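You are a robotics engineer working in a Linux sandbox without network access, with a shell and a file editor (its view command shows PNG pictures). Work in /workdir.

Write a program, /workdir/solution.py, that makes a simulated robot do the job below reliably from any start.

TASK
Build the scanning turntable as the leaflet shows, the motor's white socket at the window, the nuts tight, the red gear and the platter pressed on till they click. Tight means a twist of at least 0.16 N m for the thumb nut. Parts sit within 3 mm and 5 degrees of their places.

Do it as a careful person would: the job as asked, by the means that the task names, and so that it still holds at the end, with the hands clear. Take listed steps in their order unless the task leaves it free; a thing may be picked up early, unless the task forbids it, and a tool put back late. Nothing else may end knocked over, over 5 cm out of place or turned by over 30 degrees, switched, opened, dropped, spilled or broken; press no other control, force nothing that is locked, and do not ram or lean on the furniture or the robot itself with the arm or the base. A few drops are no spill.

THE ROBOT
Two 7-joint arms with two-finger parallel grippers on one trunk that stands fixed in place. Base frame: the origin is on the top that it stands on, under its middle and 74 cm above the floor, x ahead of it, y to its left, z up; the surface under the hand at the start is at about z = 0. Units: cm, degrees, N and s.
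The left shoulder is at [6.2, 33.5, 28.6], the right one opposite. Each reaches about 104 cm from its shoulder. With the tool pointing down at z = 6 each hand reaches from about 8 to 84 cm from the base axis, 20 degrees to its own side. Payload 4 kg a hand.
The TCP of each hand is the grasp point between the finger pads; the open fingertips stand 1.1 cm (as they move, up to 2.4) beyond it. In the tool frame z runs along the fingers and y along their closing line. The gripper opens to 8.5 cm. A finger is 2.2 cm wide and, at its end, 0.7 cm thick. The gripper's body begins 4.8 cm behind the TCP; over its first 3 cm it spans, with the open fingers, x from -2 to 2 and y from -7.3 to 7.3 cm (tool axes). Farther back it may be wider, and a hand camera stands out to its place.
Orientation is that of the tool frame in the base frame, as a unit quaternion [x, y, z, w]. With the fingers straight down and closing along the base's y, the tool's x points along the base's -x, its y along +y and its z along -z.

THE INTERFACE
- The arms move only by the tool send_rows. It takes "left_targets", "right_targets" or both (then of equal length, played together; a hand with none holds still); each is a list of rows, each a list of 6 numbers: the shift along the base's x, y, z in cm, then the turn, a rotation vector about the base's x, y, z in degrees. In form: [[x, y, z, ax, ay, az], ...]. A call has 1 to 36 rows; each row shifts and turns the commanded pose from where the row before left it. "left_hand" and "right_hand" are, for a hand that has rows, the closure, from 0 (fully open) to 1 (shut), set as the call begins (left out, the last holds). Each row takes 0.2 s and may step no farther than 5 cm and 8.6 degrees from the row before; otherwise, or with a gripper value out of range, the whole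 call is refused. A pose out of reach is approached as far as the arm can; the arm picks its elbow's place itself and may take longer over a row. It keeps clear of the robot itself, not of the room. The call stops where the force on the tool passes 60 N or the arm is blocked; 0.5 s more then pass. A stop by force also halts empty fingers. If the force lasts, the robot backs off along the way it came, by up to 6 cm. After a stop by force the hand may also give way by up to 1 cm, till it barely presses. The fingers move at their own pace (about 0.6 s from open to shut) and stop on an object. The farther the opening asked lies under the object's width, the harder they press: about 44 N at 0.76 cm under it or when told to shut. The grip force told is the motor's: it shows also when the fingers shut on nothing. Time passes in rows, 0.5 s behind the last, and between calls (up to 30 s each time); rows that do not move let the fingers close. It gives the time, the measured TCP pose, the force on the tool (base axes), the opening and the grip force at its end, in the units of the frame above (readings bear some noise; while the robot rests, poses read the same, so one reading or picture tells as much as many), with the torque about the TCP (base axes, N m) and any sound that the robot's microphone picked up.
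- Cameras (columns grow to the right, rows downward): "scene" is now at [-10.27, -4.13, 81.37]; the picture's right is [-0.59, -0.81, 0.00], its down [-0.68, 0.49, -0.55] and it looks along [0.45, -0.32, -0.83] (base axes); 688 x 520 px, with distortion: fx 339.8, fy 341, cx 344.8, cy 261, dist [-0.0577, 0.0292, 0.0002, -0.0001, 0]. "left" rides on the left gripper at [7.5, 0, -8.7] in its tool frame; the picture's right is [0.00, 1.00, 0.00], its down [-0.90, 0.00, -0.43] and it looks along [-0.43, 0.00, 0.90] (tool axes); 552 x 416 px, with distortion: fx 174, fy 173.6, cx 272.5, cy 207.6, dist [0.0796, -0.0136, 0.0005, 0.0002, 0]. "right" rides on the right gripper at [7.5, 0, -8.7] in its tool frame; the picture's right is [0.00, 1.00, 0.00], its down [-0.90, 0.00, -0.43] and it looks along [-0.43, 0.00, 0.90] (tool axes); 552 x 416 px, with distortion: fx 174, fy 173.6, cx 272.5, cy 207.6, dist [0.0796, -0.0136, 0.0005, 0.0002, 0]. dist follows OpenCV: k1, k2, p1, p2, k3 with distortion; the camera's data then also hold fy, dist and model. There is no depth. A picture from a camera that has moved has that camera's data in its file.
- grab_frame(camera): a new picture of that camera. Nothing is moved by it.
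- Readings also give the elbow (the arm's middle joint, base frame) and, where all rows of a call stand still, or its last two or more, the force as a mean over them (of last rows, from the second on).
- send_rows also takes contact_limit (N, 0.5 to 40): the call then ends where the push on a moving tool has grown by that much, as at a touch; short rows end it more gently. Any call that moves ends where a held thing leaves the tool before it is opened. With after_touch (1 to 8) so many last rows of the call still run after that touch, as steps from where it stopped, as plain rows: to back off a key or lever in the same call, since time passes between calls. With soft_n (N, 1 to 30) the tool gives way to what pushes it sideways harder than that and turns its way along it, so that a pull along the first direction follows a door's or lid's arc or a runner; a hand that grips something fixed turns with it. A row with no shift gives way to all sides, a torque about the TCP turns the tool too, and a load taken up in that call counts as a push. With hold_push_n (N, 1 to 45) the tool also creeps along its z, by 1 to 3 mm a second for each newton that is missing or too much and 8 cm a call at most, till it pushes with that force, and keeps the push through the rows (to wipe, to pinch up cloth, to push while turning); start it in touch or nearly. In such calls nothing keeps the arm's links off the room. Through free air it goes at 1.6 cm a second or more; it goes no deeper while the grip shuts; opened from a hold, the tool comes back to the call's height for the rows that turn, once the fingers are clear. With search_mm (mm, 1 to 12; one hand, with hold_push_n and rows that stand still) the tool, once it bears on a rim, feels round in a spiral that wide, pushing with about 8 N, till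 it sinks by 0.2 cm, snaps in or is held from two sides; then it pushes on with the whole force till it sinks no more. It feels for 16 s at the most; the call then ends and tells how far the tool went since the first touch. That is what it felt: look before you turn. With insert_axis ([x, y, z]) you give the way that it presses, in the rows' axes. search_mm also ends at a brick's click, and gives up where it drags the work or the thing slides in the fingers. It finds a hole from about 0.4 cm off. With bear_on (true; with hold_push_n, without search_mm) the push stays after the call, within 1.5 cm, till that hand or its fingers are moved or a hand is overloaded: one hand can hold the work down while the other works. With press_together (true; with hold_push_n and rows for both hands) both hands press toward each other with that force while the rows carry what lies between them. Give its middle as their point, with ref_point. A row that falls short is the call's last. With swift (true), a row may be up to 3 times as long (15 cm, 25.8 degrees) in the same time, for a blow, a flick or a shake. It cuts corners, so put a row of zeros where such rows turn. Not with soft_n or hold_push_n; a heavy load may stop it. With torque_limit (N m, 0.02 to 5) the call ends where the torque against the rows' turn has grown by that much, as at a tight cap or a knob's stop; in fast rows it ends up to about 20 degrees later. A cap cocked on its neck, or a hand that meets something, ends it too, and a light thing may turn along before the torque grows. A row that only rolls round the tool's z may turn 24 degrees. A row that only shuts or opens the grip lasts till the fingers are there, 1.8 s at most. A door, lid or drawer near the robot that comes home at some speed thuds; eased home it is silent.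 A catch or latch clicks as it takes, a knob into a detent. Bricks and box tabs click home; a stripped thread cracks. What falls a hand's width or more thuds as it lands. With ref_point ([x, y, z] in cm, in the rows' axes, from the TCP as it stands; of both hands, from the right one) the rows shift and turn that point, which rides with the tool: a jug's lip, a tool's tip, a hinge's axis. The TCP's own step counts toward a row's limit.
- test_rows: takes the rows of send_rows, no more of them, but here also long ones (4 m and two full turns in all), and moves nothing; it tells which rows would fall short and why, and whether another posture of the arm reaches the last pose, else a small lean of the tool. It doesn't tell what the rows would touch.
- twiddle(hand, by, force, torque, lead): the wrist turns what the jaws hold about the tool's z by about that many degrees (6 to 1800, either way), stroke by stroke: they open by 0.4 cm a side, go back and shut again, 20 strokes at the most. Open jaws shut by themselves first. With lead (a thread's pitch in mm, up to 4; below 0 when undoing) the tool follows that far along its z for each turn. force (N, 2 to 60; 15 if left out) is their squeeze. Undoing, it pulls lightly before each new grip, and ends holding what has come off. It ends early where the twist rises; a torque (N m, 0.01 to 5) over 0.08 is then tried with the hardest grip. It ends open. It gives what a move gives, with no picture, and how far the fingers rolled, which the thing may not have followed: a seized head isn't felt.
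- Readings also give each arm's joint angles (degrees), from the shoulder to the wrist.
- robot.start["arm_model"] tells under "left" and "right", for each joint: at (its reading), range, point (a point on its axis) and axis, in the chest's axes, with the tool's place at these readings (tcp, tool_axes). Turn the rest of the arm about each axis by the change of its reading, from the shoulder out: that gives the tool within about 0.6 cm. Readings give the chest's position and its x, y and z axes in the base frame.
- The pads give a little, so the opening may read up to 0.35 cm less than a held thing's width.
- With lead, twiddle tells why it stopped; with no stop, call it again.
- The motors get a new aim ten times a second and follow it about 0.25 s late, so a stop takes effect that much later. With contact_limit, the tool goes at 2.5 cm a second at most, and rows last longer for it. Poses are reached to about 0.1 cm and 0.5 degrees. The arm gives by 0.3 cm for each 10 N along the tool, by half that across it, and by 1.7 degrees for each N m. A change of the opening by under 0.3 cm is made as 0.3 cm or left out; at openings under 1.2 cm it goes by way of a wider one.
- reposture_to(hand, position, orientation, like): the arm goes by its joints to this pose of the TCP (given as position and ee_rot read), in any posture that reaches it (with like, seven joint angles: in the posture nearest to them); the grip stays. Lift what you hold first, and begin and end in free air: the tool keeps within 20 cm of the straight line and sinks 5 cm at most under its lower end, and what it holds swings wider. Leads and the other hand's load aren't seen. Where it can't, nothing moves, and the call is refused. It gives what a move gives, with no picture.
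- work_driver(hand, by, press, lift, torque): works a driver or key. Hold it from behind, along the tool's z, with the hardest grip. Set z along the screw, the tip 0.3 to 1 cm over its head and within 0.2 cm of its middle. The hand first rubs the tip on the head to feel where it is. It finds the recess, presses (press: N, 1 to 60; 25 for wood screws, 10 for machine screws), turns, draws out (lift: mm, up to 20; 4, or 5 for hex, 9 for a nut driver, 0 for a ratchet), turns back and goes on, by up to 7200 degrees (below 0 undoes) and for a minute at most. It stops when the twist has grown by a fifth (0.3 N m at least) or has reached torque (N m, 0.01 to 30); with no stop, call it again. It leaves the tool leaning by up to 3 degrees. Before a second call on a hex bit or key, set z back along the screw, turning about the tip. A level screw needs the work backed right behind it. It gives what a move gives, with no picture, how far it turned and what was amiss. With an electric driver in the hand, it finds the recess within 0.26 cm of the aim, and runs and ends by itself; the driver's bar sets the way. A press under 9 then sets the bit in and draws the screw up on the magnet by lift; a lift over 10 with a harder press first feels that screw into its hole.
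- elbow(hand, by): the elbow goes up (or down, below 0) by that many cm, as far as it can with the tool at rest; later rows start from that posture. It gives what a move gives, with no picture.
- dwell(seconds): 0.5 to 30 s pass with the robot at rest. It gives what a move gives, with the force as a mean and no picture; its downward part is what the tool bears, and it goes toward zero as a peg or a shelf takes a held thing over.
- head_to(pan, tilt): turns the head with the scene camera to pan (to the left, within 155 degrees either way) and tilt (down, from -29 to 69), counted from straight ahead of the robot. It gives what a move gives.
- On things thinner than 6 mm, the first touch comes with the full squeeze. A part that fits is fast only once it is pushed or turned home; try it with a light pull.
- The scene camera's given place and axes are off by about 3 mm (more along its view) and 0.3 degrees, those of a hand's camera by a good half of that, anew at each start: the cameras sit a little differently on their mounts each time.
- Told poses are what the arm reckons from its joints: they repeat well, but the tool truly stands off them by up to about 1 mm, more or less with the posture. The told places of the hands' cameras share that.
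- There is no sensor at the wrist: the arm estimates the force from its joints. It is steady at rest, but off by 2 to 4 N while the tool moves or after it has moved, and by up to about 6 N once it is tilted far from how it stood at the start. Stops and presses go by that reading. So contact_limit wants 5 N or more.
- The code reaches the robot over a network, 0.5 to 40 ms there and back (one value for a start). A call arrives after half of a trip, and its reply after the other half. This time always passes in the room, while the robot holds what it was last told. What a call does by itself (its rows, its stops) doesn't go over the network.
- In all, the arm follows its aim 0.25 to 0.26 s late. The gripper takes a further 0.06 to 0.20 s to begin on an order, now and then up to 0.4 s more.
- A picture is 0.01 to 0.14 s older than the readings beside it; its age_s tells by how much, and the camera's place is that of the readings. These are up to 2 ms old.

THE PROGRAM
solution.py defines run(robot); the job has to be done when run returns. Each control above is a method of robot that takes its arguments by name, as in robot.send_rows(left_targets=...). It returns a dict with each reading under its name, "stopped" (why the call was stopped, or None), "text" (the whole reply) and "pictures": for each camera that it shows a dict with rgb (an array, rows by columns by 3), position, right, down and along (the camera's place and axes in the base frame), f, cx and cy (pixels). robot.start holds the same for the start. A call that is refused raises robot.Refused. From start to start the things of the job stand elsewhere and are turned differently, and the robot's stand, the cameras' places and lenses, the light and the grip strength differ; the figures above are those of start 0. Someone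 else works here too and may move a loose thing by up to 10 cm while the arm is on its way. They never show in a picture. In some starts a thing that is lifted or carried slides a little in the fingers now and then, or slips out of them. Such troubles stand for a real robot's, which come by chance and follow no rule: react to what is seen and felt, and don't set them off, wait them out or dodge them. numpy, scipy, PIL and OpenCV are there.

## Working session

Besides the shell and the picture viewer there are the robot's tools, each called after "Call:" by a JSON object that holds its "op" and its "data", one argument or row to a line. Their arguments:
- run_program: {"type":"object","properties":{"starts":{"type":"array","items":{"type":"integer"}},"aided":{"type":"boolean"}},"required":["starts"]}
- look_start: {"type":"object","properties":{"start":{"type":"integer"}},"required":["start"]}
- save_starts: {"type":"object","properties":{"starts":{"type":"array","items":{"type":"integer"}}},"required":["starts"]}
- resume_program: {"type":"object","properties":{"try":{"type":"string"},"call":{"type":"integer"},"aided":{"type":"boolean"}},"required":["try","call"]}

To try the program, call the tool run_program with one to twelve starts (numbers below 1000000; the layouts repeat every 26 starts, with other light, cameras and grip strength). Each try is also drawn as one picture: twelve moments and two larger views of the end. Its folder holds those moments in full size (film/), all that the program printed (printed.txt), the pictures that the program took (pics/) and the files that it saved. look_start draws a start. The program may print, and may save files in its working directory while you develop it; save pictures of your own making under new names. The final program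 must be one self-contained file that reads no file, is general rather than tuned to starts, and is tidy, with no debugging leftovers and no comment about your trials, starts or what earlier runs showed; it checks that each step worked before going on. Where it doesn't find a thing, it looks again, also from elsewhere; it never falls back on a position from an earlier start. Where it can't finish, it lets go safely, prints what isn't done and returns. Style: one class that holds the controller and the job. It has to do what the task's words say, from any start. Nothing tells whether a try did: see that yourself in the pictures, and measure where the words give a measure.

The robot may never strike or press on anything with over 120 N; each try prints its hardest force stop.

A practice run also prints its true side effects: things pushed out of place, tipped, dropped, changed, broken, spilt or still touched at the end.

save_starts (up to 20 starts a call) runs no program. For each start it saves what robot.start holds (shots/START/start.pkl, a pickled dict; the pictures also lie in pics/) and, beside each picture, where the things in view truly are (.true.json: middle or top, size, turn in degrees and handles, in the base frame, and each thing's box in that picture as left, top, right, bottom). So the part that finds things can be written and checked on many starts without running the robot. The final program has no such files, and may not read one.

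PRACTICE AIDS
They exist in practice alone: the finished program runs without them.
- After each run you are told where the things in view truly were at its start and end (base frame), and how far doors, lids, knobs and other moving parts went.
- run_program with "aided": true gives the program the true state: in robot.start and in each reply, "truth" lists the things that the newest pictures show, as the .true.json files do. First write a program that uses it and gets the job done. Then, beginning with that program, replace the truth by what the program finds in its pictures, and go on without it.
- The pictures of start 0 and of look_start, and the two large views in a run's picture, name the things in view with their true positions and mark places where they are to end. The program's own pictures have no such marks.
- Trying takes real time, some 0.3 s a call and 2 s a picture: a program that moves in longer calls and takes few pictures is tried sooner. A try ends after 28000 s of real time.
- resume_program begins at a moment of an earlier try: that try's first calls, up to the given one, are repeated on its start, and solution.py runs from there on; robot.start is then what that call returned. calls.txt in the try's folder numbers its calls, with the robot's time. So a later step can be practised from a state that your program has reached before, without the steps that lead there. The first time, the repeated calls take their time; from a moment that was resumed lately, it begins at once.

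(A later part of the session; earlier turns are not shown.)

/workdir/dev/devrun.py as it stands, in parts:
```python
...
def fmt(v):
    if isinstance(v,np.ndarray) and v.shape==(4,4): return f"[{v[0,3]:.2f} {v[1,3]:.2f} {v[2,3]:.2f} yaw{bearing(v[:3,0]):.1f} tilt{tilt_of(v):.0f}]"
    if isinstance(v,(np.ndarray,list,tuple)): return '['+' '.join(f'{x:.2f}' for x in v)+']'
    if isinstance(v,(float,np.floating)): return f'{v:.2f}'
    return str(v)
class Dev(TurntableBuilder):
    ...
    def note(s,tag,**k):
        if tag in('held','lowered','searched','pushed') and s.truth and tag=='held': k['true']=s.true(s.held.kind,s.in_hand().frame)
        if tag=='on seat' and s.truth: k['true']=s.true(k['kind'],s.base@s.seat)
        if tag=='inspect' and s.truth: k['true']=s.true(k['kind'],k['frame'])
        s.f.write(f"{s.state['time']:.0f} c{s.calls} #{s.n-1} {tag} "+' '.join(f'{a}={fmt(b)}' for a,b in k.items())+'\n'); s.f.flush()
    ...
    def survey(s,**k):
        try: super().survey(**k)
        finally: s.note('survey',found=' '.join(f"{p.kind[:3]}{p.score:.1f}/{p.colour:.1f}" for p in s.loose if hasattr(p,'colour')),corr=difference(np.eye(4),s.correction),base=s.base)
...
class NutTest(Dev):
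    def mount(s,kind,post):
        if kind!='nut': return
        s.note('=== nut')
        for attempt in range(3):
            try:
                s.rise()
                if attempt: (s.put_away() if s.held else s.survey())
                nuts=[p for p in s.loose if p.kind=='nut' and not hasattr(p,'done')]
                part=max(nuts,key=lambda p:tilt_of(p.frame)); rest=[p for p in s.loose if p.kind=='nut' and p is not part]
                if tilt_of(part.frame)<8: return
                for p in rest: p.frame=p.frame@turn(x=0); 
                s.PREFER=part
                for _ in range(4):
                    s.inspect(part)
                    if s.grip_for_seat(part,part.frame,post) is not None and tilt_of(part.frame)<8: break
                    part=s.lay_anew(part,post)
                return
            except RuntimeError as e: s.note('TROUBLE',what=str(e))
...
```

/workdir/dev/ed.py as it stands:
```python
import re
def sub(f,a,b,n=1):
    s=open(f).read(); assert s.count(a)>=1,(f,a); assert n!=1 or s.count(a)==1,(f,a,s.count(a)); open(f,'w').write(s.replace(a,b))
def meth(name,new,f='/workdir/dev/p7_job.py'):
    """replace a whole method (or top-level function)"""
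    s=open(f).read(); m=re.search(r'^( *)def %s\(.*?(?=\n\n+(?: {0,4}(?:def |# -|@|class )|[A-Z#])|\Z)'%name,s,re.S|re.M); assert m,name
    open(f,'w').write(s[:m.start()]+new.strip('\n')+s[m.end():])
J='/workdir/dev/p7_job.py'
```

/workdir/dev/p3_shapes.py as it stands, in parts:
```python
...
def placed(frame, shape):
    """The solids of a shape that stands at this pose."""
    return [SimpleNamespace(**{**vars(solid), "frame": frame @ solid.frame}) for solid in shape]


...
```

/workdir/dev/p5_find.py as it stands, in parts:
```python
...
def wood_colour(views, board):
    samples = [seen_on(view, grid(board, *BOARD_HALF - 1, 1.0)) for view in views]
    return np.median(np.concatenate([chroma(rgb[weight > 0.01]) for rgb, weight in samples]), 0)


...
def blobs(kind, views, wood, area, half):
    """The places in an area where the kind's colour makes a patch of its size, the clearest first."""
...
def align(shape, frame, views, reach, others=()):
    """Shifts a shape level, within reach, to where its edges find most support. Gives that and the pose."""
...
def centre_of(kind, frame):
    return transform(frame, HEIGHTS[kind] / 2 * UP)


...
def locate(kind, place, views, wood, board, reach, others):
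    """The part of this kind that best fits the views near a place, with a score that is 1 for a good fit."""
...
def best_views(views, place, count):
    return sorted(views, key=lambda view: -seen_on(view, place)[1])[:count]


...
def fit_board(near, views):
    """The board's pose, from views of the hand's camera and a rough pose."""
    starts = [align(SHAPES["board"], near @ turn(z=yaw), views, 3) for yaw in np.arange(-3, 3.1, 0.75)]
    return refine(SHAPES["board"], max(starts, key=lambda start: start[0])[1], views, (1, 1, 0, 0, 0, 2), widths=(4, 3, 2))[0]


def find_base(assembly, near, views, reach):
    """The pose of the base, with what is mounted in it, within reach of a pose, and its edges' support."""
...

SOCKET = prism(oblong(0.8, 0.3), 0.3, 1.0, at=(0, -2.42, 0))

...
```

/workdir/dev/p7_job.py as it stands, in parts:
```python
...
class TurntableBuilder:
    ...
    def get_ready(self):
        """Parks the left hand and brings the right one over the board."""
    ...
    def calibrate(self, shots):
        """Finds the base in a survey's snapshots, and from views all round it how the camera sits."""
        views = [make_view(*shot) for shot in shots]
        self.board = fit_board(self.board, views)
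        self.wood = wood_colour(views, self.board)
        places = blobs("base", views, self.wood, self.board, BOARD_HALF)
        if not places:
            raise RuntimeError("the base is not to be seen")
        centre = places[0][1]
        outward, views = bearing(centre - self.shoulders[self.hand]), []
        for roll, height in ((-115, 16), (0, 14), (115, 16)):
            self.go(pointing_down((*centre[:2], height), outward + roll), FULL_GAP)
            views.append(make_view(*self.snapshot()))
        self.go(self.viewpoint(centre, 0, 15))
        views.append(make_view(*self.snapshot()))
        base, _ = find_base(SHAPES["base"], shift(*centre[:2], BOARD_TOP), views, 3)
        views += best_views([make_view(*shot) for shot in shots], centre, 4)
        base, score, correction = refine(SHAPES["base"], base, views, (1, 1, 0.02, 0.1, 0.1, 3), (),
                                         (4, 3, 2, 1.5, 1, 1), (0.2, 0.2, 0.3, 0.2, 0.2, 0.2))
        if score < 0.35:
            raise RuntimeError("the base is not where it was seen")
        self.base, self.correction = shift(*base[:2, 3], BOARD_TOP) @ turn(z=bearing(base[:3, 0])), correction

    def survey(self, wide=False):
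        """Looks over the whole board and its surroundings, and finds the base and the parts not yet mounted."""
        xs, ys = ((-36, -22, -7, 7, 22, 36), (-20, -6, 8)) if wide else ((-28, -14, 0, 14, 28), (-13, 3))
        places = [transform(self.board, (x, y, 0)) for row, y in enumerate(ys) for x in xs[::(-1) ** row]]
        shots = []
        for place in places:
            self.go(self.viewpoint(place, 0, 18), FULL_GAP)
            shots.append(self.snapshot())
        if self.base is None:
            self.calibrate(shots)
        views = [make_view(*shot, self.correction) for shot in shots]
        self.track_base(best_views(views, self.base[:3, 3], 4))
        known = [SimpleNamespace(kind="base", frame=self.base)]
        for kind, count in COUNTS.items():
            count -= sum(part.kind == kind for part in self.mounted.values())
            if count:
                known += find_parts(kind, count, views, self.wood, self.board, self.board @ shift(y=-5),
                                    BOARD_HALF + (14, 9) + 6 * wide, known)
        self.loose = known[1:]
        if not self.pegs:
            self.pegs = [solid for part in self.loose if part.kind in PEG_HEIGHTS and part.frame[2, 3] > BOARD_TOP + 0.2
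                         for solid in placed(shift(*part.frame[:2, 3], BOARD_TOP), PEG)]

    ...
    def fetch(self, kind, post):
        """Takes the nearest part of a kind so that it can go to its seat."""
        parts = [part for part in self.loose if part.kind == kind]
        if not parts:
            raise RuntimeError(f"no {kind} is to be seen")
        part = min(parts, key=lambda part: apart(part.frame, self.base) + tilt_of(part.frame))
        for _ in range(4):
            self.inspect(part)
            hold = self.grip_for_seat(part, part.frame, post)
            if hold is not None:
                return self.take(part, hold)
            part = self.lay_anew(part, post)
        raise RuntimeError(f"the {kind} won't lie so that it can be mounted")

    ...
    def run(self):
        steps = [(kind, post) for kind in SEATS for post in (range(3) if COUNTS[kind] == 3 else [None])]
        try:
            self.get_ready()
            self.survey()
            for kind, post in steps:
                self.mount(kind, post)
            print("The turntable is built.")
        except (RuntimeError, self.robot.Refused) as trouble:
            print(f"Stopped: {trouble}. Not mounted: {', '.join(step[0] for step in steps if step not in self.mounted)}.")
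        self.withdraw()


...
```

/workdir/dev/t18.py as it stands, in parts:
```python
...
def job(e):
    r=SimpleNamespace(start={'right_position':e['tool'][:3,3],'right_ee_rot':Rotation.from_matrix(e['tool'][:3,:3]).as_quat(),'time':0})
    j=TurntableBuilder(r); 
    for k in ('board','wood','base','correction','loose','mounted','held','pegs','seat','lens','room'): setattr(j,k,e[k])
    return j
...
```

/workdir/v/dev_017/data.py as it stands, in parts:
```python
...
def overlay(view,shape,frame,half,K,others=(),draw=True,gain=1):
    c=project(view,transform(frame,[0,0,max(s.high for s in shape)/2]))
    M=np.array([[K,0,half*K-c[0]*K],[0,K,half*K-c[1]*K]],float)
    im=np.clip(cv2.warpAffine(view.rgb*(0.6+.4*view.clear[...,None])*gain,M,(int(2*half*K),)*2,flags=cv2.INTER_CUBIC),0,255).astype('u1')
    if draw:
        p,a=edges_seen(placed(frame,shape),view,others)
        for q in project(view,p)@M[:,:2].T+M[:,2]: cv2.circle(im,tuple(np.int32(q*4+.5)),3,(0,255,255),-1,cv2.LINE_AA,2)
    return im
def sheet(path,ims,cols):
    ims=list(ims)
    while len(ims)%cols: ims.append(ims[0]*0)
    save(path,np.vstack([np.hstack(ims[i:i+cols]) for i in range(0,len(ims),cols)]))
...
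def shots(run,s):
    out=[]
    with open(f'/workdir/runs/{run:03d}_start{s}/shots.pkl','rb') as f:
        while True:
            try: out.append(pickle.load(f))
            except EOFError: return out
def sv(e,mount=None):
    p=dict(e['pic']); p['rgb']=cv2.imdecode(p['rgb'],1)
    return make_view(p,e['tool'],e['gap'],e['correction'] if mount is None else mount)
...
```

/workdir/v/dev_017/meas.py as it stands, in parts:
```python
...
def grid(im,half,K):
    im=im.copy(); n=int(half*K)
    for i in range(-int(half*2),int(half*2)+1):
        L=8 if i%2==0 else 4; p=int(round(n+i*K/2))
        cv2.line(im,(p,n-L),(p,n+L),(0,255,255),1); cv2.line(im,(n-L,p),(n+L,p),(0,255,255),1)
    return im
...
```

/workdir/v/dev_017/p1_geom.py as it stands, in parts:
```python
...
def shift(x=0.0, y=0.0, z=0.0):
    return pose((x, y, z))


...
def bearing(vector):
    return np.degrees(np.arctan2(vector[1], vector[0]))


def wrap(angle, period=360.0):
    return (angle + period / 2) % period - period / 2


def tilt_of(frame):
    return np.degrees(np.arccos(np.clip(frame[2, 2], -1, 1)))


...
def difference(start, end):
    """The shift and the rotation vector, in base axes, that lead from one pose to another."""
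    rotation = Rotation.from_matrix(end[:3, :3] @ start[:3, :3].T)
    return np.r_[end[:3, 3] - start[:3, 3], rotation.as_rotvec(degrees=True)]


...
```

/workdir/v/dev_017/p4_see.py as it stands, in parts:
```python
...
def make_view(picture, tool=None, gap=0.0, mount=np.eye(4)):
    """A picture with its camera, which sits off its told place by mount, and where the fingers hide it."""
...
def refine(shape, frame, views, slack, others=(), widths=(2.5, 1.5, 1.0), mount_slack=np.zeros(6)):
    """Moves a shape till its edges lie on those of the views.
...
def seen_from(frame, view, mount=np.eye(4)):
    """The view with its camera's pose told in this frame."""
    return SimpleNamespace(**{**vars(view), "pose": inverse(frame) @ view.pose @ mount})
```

View /workdir/v/a.png

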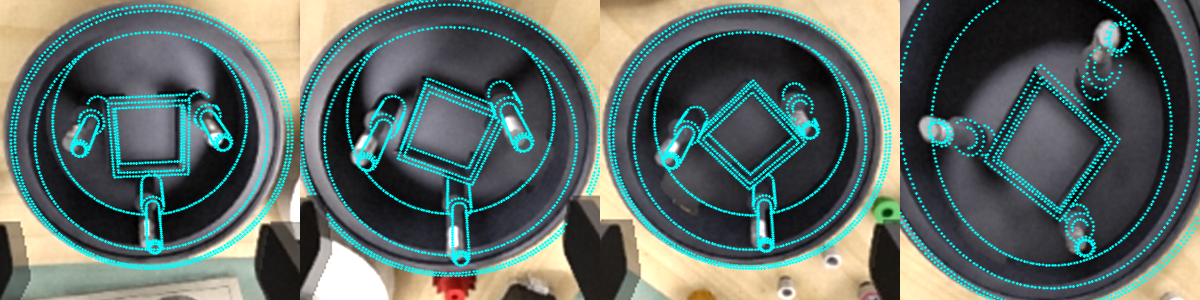

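```bash
cd /workdir/dev; python3 - <<'E'
from ed import *
sub('p5_find.py','''SOCKET = prism''','''def fit_camera(near, views, more_views):
    """From views all round the empty base: its pose, its edges' support, and how the camera sits on its mount."""
    shape, fits = SHAPES["base"], []
    mounts = [shift(*offset) for offset in grid(np.eye(4), 0.4, 0.4, 0.2).reshape(-1, 3)]
    near = align(shape[:1], near, views, 3)[1]

    def through(mount, views):
        return [seen_from(np.eye(4), view, mount) for view in views]

    for mount in sorted(mounts, key=lambda mount: -align(shape[:3], near, through(mount, views), 0.7)[0])[:4]:
        base = find_base(shape, near, through(mount, views), 0.7)[0]
        for widths in ((3, 2, 1.5), (1.5, 1, 1)):
            base, score, change = refine(shape, base, through(mount, views + more_views), (1, 1, 0.02, 0.1, 0.1, 3), (),
                                         widths, (0.2, 0.2, 0.3, 0.15, 0.15, 0.15))
            mount = mount @ change
        fits.append((base, score, mount))
    return max(fits, key=lambda fit: fit[1])


SOCKET = prism''')
sub(J,'''        base, _ = find_base(SHAPES["base"], shift(*centre[:2], BOARD_TOP), views, 3)
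        views += best_views([make_view(*shot) for shot in shots], centre, 4)
        base, score, correction = refine(SHAPES["base"], base, views, (1, 1, 0.02, 0.1, 0.1, 3), (),
                                         (4, 3, 2, 1.5, 1, 1), (0.2, 0.2, 0.3, 0.2, 0.2, 0.2))
        if score < 0.35:''','''        base, score, correction = fit_camera(shift(*centre[:2], BOARD_TOP), views, best_views(overviews, centre, 4))
        if score < 0.38:''')
sub(J,'''        views = [make_view(*shot) for shot in shots]
        self.board = fit_board(self.board, views)
        self.wood = wood_colour(views, self.board)
        places = blobs("base", views, self.wood''','''        overviews = [make_view(*shot) for shot in shots]
        self.board = fit_board(self.board, overviews)
        self.wood = wood_colour(overviews, self.board)
        places = blobs("base", overviews, self.wood''')
sub(J,'''            self.get_ready()
            self.survey()
''','''            self.get_ready()
''')
sub(J,'''        parts = [part for part in self.loose if part.kind == kind]
        if not parts:''','''        if self.base is None:
            self.survey()
        parts = [part for part in self.loose if part.kind == kind]
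        if not parts:''')
sub('devrun.py',"        s.note('=== nut')\n","        s.note('=== nut')\n        if s.base is None: s.survey()\n")
E
cat > t20.py <<'E'
from t18 import *
I=np.eye(4)
for run,s in ((18,99),(18,78),(18,80),(18,98),(18,81),(18,107),(18,86),(18,92),(17,54),(17,71)):
    A=shots(run,s)[:16]; V=[sv(a,I) for a in A[:14]]; t0=time.time(); c=blobs('base',V[:10],A[11]['wood'],A[11]['board'],BOARD_HALF)[0][1]
    F,sc,M=fit_camera(shift(*c[:2],1.2),V[10:14],best_views(V[:10],c,4)); tr=[t for t in A[11]['truth'] if 'base' in t['name']][0]
    print(s,round(sc,2),(F[:2,3]-tr['centre'][:2]).round(2),round(wrap(bearing(F[:3,0])-tr['yaw']),1),difference(I,M).round(2),'was',difference(I,A[-1]['correction']).round(2),round(time.time()-t0))
ims=[]
for s in (86,92):
    A=shots(18,s)[:17]; e=A[14]; j=job(e); part=max((p for p in j.loose if p.kind=='nut'),key=lambda p:tilt_of(p.frame)); vs=[sv(a) for a in A[14:17]]
    known=[SimpleNamespace(kind='base',frame=j.base)]+[o for o in j.loose if o is not part]; c=centre_of('nut',part.frame)
    print(s,devrun.fmt(part.frame),[(t['centre'],t['tilt']) for t in e['truth'] if 'nut' in t['name']],[(round(a,2),b.round(1)) for a,b in blobs('nut',vs,j.wood,shift(*c),np.array([2.5,2.5]))])
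    for col,pl in blobs('nut',vs,j.wood,shift(*c),np.array([2.5,2.5]))[:1]:
        f=locate('nut',pl,vs,j.wood,j.board,.95,placed(j.board,SHAPES['board'])); print('  ',devrun.fmt(f.frame),f.score,f.merit)
    ims+=[overlay(v,SHAPES['nut'],part.frame,22,5,draw=d) for v in vs for d in (False,True)]
sheet('../v/a.png',ims,6)
E
python3 t20.py
```

```text
99 0.57 [ 0.02 -0.06] -0.1 [ 0.3   0.19 -0.11 -0.07  0.17  0.07] was [0. 0. 0. 0. 0. 0.] 13
78 0.57 [-0.04 -0.03] -0.2 [-0.06  0.07  0.02 -0.27 -0.19  0.22] was [-0.06  0.07  0.02 -0.26 -0.19  0.21] 13
80 0.56 [-0.04  0.02] -0.2 [-0.22  0.08 -0.33 -0.18  0.14 -0.08] was [-0.21  0.07 -0.33 -0.18  0.13 -0.08] 13
98 0.53 [0.16 0.13] 0.2 [ 0.04 -0.08 -0.15 -0.32 -0.08 -0.17] was [ 0.03 -0.08 -0.15 -0.31 -0.05 -0.16] 13
81 0.57 [-0.06  0.17] 0.5 [ 0.   -0.22  0.04 -0.23  0.16  0.13] was [ 0.01 -0.21  0.04 -0.21  0.14  0.12] 13
107 0.55 [-0.02  0.07] 0.5 [ 0.09 -0.1  -0.22 -0.32  0.02 -0.04] was [ 0.09 -0.09 -0.22 -0.3   0.02 -0.03] 13
86 0.58 [ 0.09 -0.03] 0.5 [ 0.01 -0.13 -0.3  -0.36 -0.17 -0.05] was [ 0.01 -0.11 -0.3  -0.3  -0.16 -0.02] 12
92 0.57 [-0.07  0.03] -0.0 [-0.07 -0.15 -0.2  -0.13  0.03 -0.21] was [-0.07 -0.15 -0.2  -0.11  0.02 -0.2 ] 12
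54 0.54 [ 0.02 -0.07] -0.3 [-0.08  0.02 -0.19 -0.45  0.1  -0.14] was [-0.07  0.03 -0.19 -0.42  0.09 -0.14] 12
71 0.54 [-0.04 -0.04] -0.1 [-0.02  0.03  0.12 -0.07  0.05  0.22] was [-0.01  0.03  0.12 -0.08  0.04  0.21] 13
86 [86.33 -41.61 1.20 yaw147.6 tilt90] [([36.2, -28.6, 1.9], 0), ([41.8, -34.5, 1.2], 90)] [(np.float32(0.17), array([ 84.5, -43.5,   2.2]))]
   [83.63 -44.93 1.20 yaw-176.7 tilt87] 0.2575658169377345 0.25537154335397616
92 [84.18 -44.19 1.20 yaw157.0 tilt90] [([37.3, -34.1, 1.0], 29), ([44.3, -32.3, 1.9], 0)] [(np.float32(0.19), array([ 86.7, -45.8,   2.2]))]
   [87.95 -46.40 1.20 yaw-155.0 tilt90] 0.31926913178025057 0.7586832470302608
```

View /workdir/v/a.png

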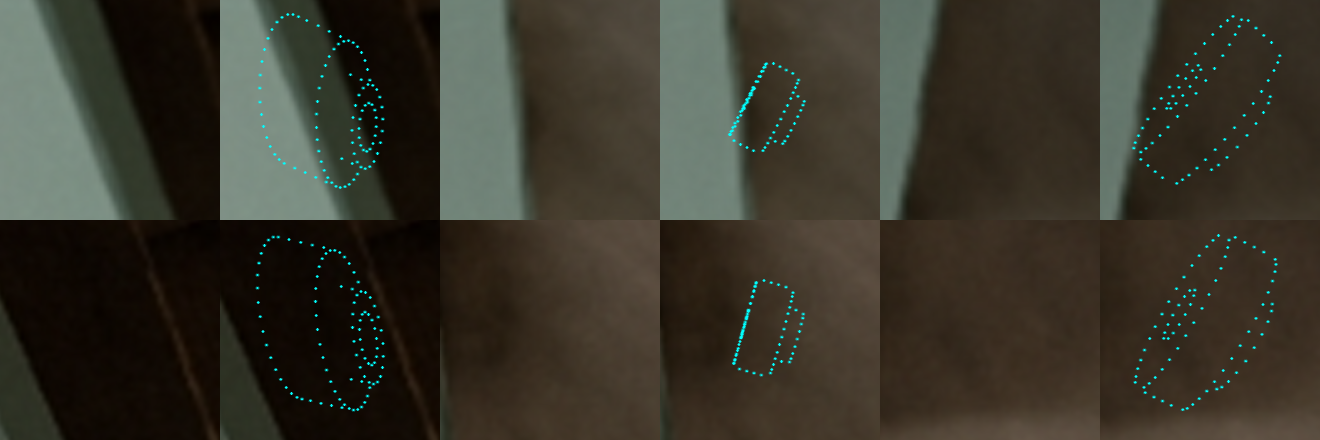

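```bash
cd /workdir; wc -l dev/p[0-9]_*.py; cat dev/p1_geom.py dev/p2_robot.py
```

```text
  116 dev/p1_geom.py
  133 dev/p2_robot.py
  131 dev/p3_shapes.py
  104 dev/p4_see.py
  250 dev/p5_find.py
   84 dev/p6_plan.py
  728 dev/p7_job.py
 1546 total
"""Builds the scanning turntable of the leaflet with a two-armed robot."""
import time
from functools import lru_cache
from itertools import product
from types import SimpleNamespace

import cv2
import numpy as np
from scipy.spatial.transform import Rotation

# Lengths are in cm, angles in degrees, forces in N. A pose is a 4 x 4 matrix.

HANDS = ("left", "right")
UP = np.array([0.0, 0.0, 1.0])


# ---------------------------------------------------------------- geometry

def pose(position=(0, 0, 0), rotation=np.eye(3)):
    out = np.eye(4)
    out[:3, :3], out[:3, 3] = rotation, position
    return out


def shift(x=0.0, y=0.0, z=0.0):
    return pose((x, y, z))


def turn(x=0.0, y=0.0, z=0.0):
    """The pose that turns by this rotation vector."""
    return pose(rotation=Rotation.from_rotvec([x, y, z], degrees=True).as_matrix())


def inverse(frame):
    return pose(-frame[:3, :3].T @ frame[:3, 3], frame[:3, :3].T)


def transform(frame, points):
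    return np.asarray(points, float) @ frame[:3, :3].T + frame[:3, 3]


def unit(vectors):
    return vectors / np.maximum(np.linalg.norm(vectors, axis=-1, keepdims=True), 1e-9)


def polar(radius, angle, z=0.0):
    angle = np.radians(angle)
    return np.stack(np.broadcast_arrays(radius * np.cos(angle), radius * np.sin(angle), z), -1)


def bearing(vector):
    return np.degrees(np.arctan2(vector[1], vector[0]))


def wrap(angle, period=360.0):
    return (angle + period / 2) % period - period / 2


def tilt_of(frame):
    return np.degrees(np.arccos(np.clip(frame[2, 2], -1, 1)))


def apart(a, b):
    """The level distance between two poses."""
    return np.linalg.norm(a[:2, 3] - b[:2, 3])


def difference(start, end):
    """The shift and the rotation vector, in base axes, that lead from one pose to another."""
    rotation = Rotation.from_matrix(end[:3, :3] @ start[:3, :3].T)
    return np.r_[end[:3, 3] - start[:3, 3], rotation.as_rotvec(degrees=True)]


def nudged(frame, step):
    """The pose moved by a shift and a rotation vector about its own origin, in base axes."""
    return pose(frame[:3, 3] + step[:3], turn(*step[3:])[:3, :3] @ frame[:3, :3])


def pointing_down(position, heading, lean=0.0):
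    """A tool pose with the camera towards the heading; a positive lean lowers the camera."""
    return shift(*position) @ turn(z=heading) @ turn(x=180) @ turn(y=-lean)


# ---------------------------------------------------------------- pictures

def project(view, points):
    """The pixels at which a view shows these points; far outside if behind the lens."""
    local = transform(inverse(view.pose), points)
    depth = np.maximum(local[..., 2], 1e-3)
    x, y = np.clip(local[..., 0] / depth, -2.2, 2.2), np.clip(local[..., 1] / depth, -1.6, 1.6)
    k1, k2, p1, p2, k3 = view.dist
    r2 = np.minimum(x * x + y * y, 4.5)
    gain = 1 + r2 * (k1 + r2 * (k2 + r2 * k3))
    lens = np.stack([x * gain + 2 * p1 * x * y + p2 * (r2 + 2 * x * x),
                     y * gain + 2 * p2 * x * y + p1 * (r2 + 2 * y * y)], -1)
    return np.where(local[..., 2:] > 0.5, lens * view.focus + view.centre, -99.0)


def sample(image, pixels):
    """The image's values at these pixels, zero outside it."""
    flat = np.float32(pixels).reshape(-1, 2)
    padded = np.resize(flat, (-(-len(flat) // 1024), 1024, 2))
    values = cv2.remap(image, padded, None, cv2.INTER_LINEAR)
    return values.reshape(-1, *image.shape[2:])[:len(flat)].reshape(pixels.shape[:-1] + image.shape[2:])


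def grid(frame, half_x, half_y, step):
    """Points on the frame's x-y plane, rows along its y."""
    xs = np.arange(-round(half_x / step), round(half_x / step) + 1) * step
    ys = np.arange(-round(half_y / step), round(half_y / step) + 1) * step
    return transform(frame, np.stack(np.broadcast_arrays(xs[None], ys[:, None], 0.0), -1))


def ramp(value, low, high):
    """Rises from 0 at low to 1 at high."""
    return np.clip((value - low) / (high - low), 0, 1)


# ---------------------------------------------------------------- the robot's shape

FULL_GAP, PAD_HALF = 8.52, 1.1
UPPER_ARM, FOREARM, HAND_LENGTH = 42.1, 31.4, 30.95


def fingertip(gap):
    """How far the fingertips stand beyond the TCP at this opening."""
    return np.sqrt(5.75 ** 2 - ((gap - 1.14) / 2) ** 2) - 3.25


def finger_boxes(gap):
    """Boxes (x0, x1, y0, y1, z0, z1) in the tool frame that enclose the fingers and the palm."""
    tip, pad = fingertip(gap), gap / 2
    steps = [(PAD_HALF, 0.8, 2.0, 0.0), (1.15, 1.15, 3.0, 2.0), (1.4, 1.7, 3.8, 3.0),
             (1.4, 2.5, 4.4, 3.8), (2.0, 3.1, tip + 4.8, 4.4)]
    fingers = [(-half, half, *sorted((side * pad, side * (pad + thick))), tip - back, tip - front)
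               for half, thick, back, front in steps for side in (-1, 1)]
    return fingers + [(-2.0, 2.0, -7.3, 7.3, -9.0, -4.8)]


def box_points(box, spacing):
    """Points on the faces of a box."""
    axes = [np.linspace(a, b, int(np.ceil((b - a) / spacing)) + 1) for a, b in np.reshape(box, (3, 2))]
    points = np.stack(np.meshgrid(*axes), -1).reshape(-1, 3)
    return points[(np.isclose(points, box[::2]) | np.isclose(points, box[1::2])).any(1)]


@lru_cache
def hand_points(gap):
    """Points all over the hand, with its camera and the wrist, in the tool frame."""
    *fingers, palm = finger_boxes(gap)
    body = [box_points(box, 2.0) for box in (palm, (5.5, 9.7, -1.8, 1.8, -12.5, -7.6))]
    rings = [polar(radius, np.arange(0, 360, 30), z)
             for radius, z in ((4.2, -7), (4.2, -11), (7.5, -16), (5.5, -22), (6.5, -28), (6.5, -35))]
    return np.vstack([box_points(box, 0.8) for box in fingers] + body + rings)


def heading_of(tool):
    return bearing(tool[:3, 1]) + 90


def arm_joints(shoulder, tools):
    """Where an arm with its elbow up has its elbow and its wrist at these tool poses."""
    wrist = tools[..., :3, 3] - HAND_LENGTH * tools[..., :3, 2]
    length = np.linalg.norm(wrist - shoulder, axis=-1, keepdims=True)
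    along = (wrist - shoulder) / length
    foot = (UPPER_ARM ** 2 - FOREARM ** 2 + length ** 2) / (2 * length)
    rise = unit(UP - along * along[..., 2:]) * np.sqrt(np.maximum(UPPER_ARM ** 2 - foot ** 2, 0))
    return shoulder + along * foot + rise, wrist


def arm_reaches(shoulder, tools):
    """Whether that arm takes these tool poses well inside its joints' ranges."""
    x, y, z, _ = np.moveaxis(tools[..., :3, :], -1, 0)
    elbow, wrist = arm_joints(shoulder, tools)
    length, forearm = np.linalg.norm(wrist - shoulder, axis=-1), unit(wrist - elbow)
    hinge = np.cross(z, forearm)
    bend = np.degrees(np.arccos(np.clip((z * forearm).sum(-1), -1, 1)))
    roll = np.degrees(np.arctan2((hinge * x).sum(-1), (hinge * y).sum(-1)))
    bent_back = (hinge * np.cross(forearm, elbow - shoulder)).sum(-1) < 0
    return (length > 25.3) & (length < 72.3) & (bend < 110) & ((abs(roll) < 152) | bent_back & (abs(roll) > 28))


def line(start, end):
    """Poses, a row apart, that lead straight from one pose to another."""
    change = difference(start, end)
    count = max(1, int(np.ceil(max(np.linalg.norm(change[:3]) / 3.0, np.linalg.norm(change[3:]) / 8.0))))
    return [nudged(start, change * (index + 1) / count) for index in range(count)]


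def sweep(shoulder, start, end):
    """Tool poses, a row apart, that lead round the shoulder from one pose to another."""
    def split(tool):
        offset, heading = tool[:3, 3] - shoulder, heading_of(tool)
        tilt = Rotation.from_matrix((inverse(pointing_down((0, 0, 0), heading)) @ tool)[:3, :3])
        return np.r_[np.hypot(*offset[:2]), bearing(offset), offset[2],
                     wrap(heading - bearing(offset)), tilt.as_rotvec(degrees=True)]

    first, last = split(start), split(end)
    change = last - first
    length = np.linalg.norm([change[0], np.radians(change[1]) * max(first[0], last[0]), change[2]])
    rotation = np.hypot(change[1] + change[3], np.linalg.norm(change[4:]))
    count = max(1, int(np.ceil(max(length / 4.5, rotation / 8.0))))
    return [pointing_down(shoulder + polar(radius, around, height), around + roll) @ turn(*tilt)
            for radius, around, height, roll, *tilt in np.linspace(first, last, count + 1)[1:]]


def at_height(frame, height):
    return shift(z=height - frame[2, 3]) @ frame


# ---------------------------------------------------------------- the board

BOARD_HALF, BOARD_TOP = np.array([33.0, 14.0]), 1.2


def chroma(rgb):
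    """Red over green, green over blue, and brightness, all as logarithms."""
    logs = np.log(rgb + 8)
    return np.stack([logs[..., 0] - logs[..., 1], logs[..., 1] - logs[..., 2], logs.mean(-1)], -1)


def find_board(view):
    """The board's pose in a view from the head, or None. Its -x end is the one with the blue ring."""
    step, area = 0.5, shift(42, 0, BOARD_TOP)
    points = grid(area, 62, 70, step)
    rgb = sample(view.rgb, project(view, points))
    colour = chroma(rgb)
    warm = np.float32(np.where(rgb.any(-1), np.clip(colour[..., 0], -0.12, 0.18), 0.03))
    patch = grid(np.eye(4), 40, 40, step)
    best = (0, None)
    for yaw in range(0, 180, 2):
        local = transform(turn(z=-yaw), patch)[..., :2]
        beyond = abs(local) - BOARD_HALF
        sides = []
        for axis, sign in ((0, -1), (0, 1), (1, -1), (1, 1)):
            band = (abs(beyond[..., axis]) < 3) & (beyond[..., 1 - axis] < 0) & (sign * local[..., axis] > 0)
            kernel = np.float32(-np.sign(beyond[..., axis]) * band / band.sum() * 2)
            sides.append(cv2.filter2D(warm, -1, kernel - band * np.float32(kernel.sum() / band.sum())))
        score = np.mean(sides, 0) + np.sort(sides, 0)[:2].mean(0)
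        if score.max() > best[0]:
            best = (score.max(), shift(*points.reshape(-1, 3)[score.argmax()]) @ turn(z=yaw))
    score, board = best
    if score < 0.12:
        return None
    local = transform(inverse(board), points)
    blue = (colour[..., 1] < -0.3) & (abs(local[..., :2]) < BOARD_HALF + 3).all(-1)
    if blue.sum() < 20:
        return None
    return board @ turn(z=180 * (local[blue, 0].mean() > 0))
```

```bash
cd /workdir; cat dev/p3_shapes.py dev/p4_see.py
```

```text
# ---------------------------------------------------------------- shapes

RAY_STEPS = np.linspace(0.3, 3.6, 30)[:, None] ** 2


def prism(outer, low, high, hole=0.0, at=(0, 0, 0), crisp=True):
    """An upright solid. Its outline and its hole are each a radius or an oblong().

    One that isn't crisp, such as a row of teeth, takes up room but shows no edges.
    """
    return SimpleNamespace(outer=outer, hole=hole, low=low, high=high, frame=shift(*at), crisp=crisp)


def bored(outer, low, high, hole):
    """A prism with a hole too narrow to see into."""
    return [prism(outer, low, high, hole), prism(hole + 0.05, low + 0.1, high - 0.1, crisp=False)]


def oblong(half_x, half_y, corner=np.inf):
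    """The outline of a rectangle, its corners cut off at this distance from the middle."""
    return half_x, half_y, corner


def outside(outline, x, y):
    """About how far points in a plane lie outside an outline."""
    if np.ndim(outline) == 0:
        return np.hypot(x, y) - outline
    x, y = abs(x), abs(y)
    return np.maximum(np.maximum(x - outline[0], y - outline[1]), (x + y) / np.sqrt(2) - outline[2])


@lru_cache
def traced(outline):
    """An outline's points, anticlockwise."""
    ways = polar(1, np.arange(720) / 2)
    if np.ndim(outline) == 0:
        return outline * ways
    x, y, _ = abs(ways).T
    return ways / np.max([x / outline[0], y / outline[1], (x + y) / np.sqrt(2) / outline[2]], 0)[:, None]


def placed(frame, shape):
    """The solids of a shape that stands at this pose."""
    return [SimpleNamespace(**{**vars(solid), "frame": frame @ solid.frame}) for solid in shape]


def distance(shape, points):
    """About how far each point is from a shape, a list of solids; below zero inside it."""
    nearest = np.full(points.shape[:-1], np.inf)
    for solid in shape:
        x, y, z = np.moveaxis(transform(inverse(solid.frame), points), -1, 0)
        across = outside(solid.outer, x, y)
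        if solid.hole:
            across = np.maximum(across, -outside(solid.hole, x, y))
        nearest = np.minimum(nearest, np.maximum(across, np.maximum(solid.low - z, z - solid.high)))
    return nearest


def rims(solid, spacing):
    """Points on a solid's rims, the edge's direction at each, and a point just outside the wall there."""
    for outline, side in ((solid.outer, 1), (solid.hole, -1)):
        if outline:
            line = traced(outline)
            run = np.cumsum(np.linalg.norm(line - np.roll(line, 1, 0), axis=1))
            count = int(np.clip(run[-1] / spacing, 16, 240))
            index = np.searchsorted(run, (np.arange(count) + 0.5) * run[-1] / count)
            along = unit(line[(index + 1) % len(line)] - line[index - 1])
            for z, inward in ((solid.low, 1), (solid.high, -1)):
                points = line[index] + z * UP
                yield points, along, points + 0.02 * (side * np.cross(along, UP) + inward * UP)


def flanks(solid, eye, spacing):
    """The same for the two lines where a round solid's wall turns away from the eye."""
    reach = np.hypot(*eye[:2])
    if np.ndim(solid.outer) == 0 and reach > solid.outer:
        heights = np.arange(solid.low + spacing, solid.high - spacing / 2, spacing)
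        for side in (-1, 1):
            angle = bearing(eye) + side * np.degrees(np.arccos(solid.outer / reach))
            yield (polar(solid.outer, angle, heights), np.tile(UP, (len(heights), 1)),
                   polar(solid.outer + 0.02, angle, heights))


def in_sight(view, points, shape):
    """Whether a view shows each point, with neither the fingers nor a shape before it."""
    rays = points[..., None, :] + unit(view.pose[:3, 3] - points)[..., None, :] * RAY_STEPS
    return (distance(shape, rays).min(-1) > -0.01) & (sample(view.clear, project(view, points)) > 0.99)


def edges_seen(shape, view, others=(), spacing=0.2):
    """The points on a shape's edges that nothing hides from a view, and the edge's direction at each."""
    eye, found = view.pose[:3, 3], []
    for solid in (solid for solid in shape if solid.crisp):
        local_eye = transform(inverse(solid.frame), eye)
        for points, along, beside in (*rims(solid, spacing), *flanks(solid, local_eye, spacing)):
            found.append(np.stack([transform(solid.frame, points), along @ solid.frame[:3, :3].T,
                                   transform(solid.frame, beside)], 1))
    points, along, beside = np.moveaxis(np.concatenate(found), 1, 0)
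    seen = (distance(shape, beside) > 0) & (abs((unit(eye - points) * along).sum(1)) < 0.95)
    seen[seen] = in_sight(view, points[seen], [*shape, *others])
    return points[seen], along[seen]


# ---------------------------------------------------------------- the kit

POST_ANGLES, POST_CIRCLE = (90, 210, 330), 3.75
POSTS = polar(POST_CIRCLE, POST_ANGLES)

SHAPES = {
    "board": [prism(oblong(*BOARD_HALF), -BOARD_TOP, 0)],
    "base": [prism(7.5, 0, 5.9, 7.3), prism(7.3, 1.2, 5.4, 6.4), prism(7.3, 0, 1.2),
             prism(oblong(2.45, 2.45), 1.2, 2.7, oblong(2.15, 2.15)),
             *(prism(0.7, 1.2, 4.5, at=post) for post in POSTS),
             *(prism(0.4, 4.5, 8.6, at=post) for post in POSTS),
             *(prism(0.3, 8.6, 8.8, at=post) for post in POSTS)],
    "motor": [prism(oblong(2.11, 2.11, 2.71), 0, 3.8), prism(1.1, 3.8, 4.0), prism(0.25, 4.0, 6.2),
              *(prism(0.2, 3.8, 3.83, at=screw) for screw in polar(2.19, (45, 135, 225, 315)))],
    "sun": [prism(1.75, 0, 1.3, crisp=False), prism(1.0, 1.3, 1.7, crisp=False), *bored(0.8, 1.6, 2.7, 0.25)],
    "spacer": bored(0.7, 0, 1.0, 0.42),
    "bearing": [prism(1.1, 0, 0.7, 0.92), prism(0.92, 0.03, 0.67, 0.6), prism(0.6, 0, 0.7, 0.41)],
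    "planet": [prism(2.5, 0, 1.1, 1.94, crisp=False), prism(1.94, 0, 0.7, 1.1), prism(1.94, 0.7, 1.2, 0.76)],
    "ring": [prism(7.1, 0, 2.1, 6.75), prism(6.75, 0, 1.2, 6.35), prism(6.35, 0, 1.1, 5.75, crisp=False)],
    "bridge": [prism(2.1, 0.5, 1.3, 1.15), *(prism(0.6, 0, 0.5, at=post) for post in POSTS),
               *(solid for post in POSTS for solid in placed(shift(*post), bored(1.0, 0.5, 1.3, 0.43))),
               *(solid for angle in POST_ANGLES
                 for solid in placed(turn(z=angle) @ shift(x=2.45), [prism(oblong(0.7, 0.55), 0.5, 1.3)]))],
    "nut": [*bored(1.2, 0.42, 1.4, 0.4), *bored(0.7, 0, 0.7, 0.4)],
    "platter": [prism(6.75, 0, 2.8), prism(1.1, 2.8, 4.6)],
}


# ---------------------------------------------------------------- seeing

def make_view(picture, tool=None, gap=0.0, mount=np.eye(4)):
    """A picture with its camera, which sits off its told place by mount, and where the fingers hide it."""
    left, _, right = np.linalg.svd(np.transpose([picture[axis] for axis in ("right", "down", "along")]))
    rgb = np.float32(picture["rgb"])
    view = SimpleNamespace(pose=pose(picture["position"], left @ right) @ mount, rgb=rgb,
                           focus=np.array([picture["f"], picture["fy"]]), dist=picture["dist"],
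                           centre=np.array([picture["cx"], picture["cy"]]),
                           tones=cv2.GaussianBlur(np.log(rgb + 20), (0, 0), 0.7),
                           clear=np.zeros(rgb.shape[:2], np.float32))
    view.clear[3:-3, 3:-3] = 1
    if tool is not None:
        for box in finger_boxes(gap):
            hull = cv2.convexHull(np.int32(project(view, transform(tool, box_points(box, 1.0))).round()))
            cv2.fillConvexPoly(view.clear, hull, 0)
        view.clear[300:] = 0
        view.clear = cv2.erode(view.clear, np.ones((3, 3)))
    dx, dy = (cv2.Sobel(view.tones, -1, *order, scale=1 / 8) for order in ((1, 0), (0, 1)))
    energy = (dx * dx + dy * dy).sum(-1)
    scale = np.maximum(energy, 1.5 * cv2.GaussianBlur(energy, (0, 0), 1.5)) + 3 * np.median(energy)
    view.grain = np.stack([(dx * dx - dy * dy).sum(-1), 2 * (dx * dy).sum(-1)], -1) / scale[..., None]
    return view


def normals(view, points, along):
    """Where a view shows points of an edge, and the direction across the edge there."""
    pixels = project(view, points)
    return pixels, unit(project(view, points + 0.01 * along) - pixels)[:, ::-1] * (1, -1)


def support(view, pixels, across):
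    """From -1 to 1: how well the picture has an edge at each pixel that is crossed in this direction."""
    x, y = across.T
    return (sample(view.grain, pixels) * np.stack([x * x - y * y, 2 * x * y], -1)).sum(-1)


def nearest_edges(view, pixels, across, width):
    """The picture's edges within this width of the pixels, and a weight for each."""
    steps = np.arange(-width - 1, width + 1.1, 0.5)
    profile = sample(view.tones, pixels[:, None] + steps[:, None] * across[:, None])
    slope = np.linalg.norm(profile[:, 2:] - profile[:, :-2], axis=-1)
    before, here, after = slope[:, :-2], slope[:, 1:-1], slope[:, 2:]
    peaks = here * (here >= np.maximum(before, after)) / (1 + (steps[2:-2] / width) ** 2)
    best = np.arange(len(pixels)), peaks.argmax(1)
    offset = steps[2:-2][best[1]] + 0.25 * ((after - before) / np.maximum(2 * here - before - after, 1e-6))[best]
    weight = (peaks[best] > 0).astype(float)
    found = pixels + (offset * weight)[:, None] * across
    return found, weight * np.maximum(support(view, found, across), 0)


def refine(shape, frame, views, slack, others=(), widths=(2.5, 1.5, 1.0), mount_slack=np.zeros(6)):
    """Moves a shape till its edges lie on those of the views.

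    slack tells how far it may shift along and turn about its own axes, mount_slack the same for the
    camera. Gives the pose, the edges' mean support, and the change of the camera's mount.
    """
    slack = np.r_[slack, mount_slack]
    free = np.eye(12)[slack > 0] * slack

    def moved(values):
        step = values @ free
        return frame @ shift(*step[:3]) @ turn(*step[3:6]), shift(*step[6:9]) @ turn(*step[9:])

    def misses(values, marks):
        place, mount = moved(values)
        return np.concatenate([
            ((project(view, transform(view.pose @ inverse(view.pose @ mount) @ place, points)) - found)
             * across).sum(1) for view, points, found, across in marks])

    seen = [(view, *edges_seen(shape, seen_from(frame, view), placed(inverse(frame), others))) for view in views]
    seen = [entry for entry in seen if len(entry[1]) > 5]
    values = np.zeros(len(free))
    if not seen:
        return frame, 0.0, np.eye(4)
    for width in (*widths, None):
        place, mount = moved(values)
        marks, weights = [], []
        for view, points, along in seen:
            pixels, across = normals(seen_from(place, view, mount), points, along)
            if width is None:
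                weights.append(support(view, pixels, across))
            else:
                found, weight = nearest_edges(view, pixels, across, width)
                marks.append((view, points, found, across))
                weights.append(weight)
        weights = np.concatenate(weights)
        if width is None:
            return place, weights.mean(), mount
        miss = misses(values, marks)
        slopes = np.stack([misses(values + 1e-3 * unit_step, marks) - miss
                           for unit_step in np.eye(len(free))], 1) * 1e3
        change = np.zeros(len(free))
        for _ in range(5):
            trust = slopes.T * weights / (1 + ((miss + slopes @ change) / (0.3 * width)) ** 2)
            change = -np.linalg.solve(trust @ slopes + np.eye(len(free)), trust @ miss + values)
        values = values + change


def seen_from(frame, view, mount=np.eye(4)):
    """The view with its camera's pose told in this frame."""
    return SimpleNamespace(**{**vars(view), "pose": inverse(frame) @ view.pose @ mount})
```

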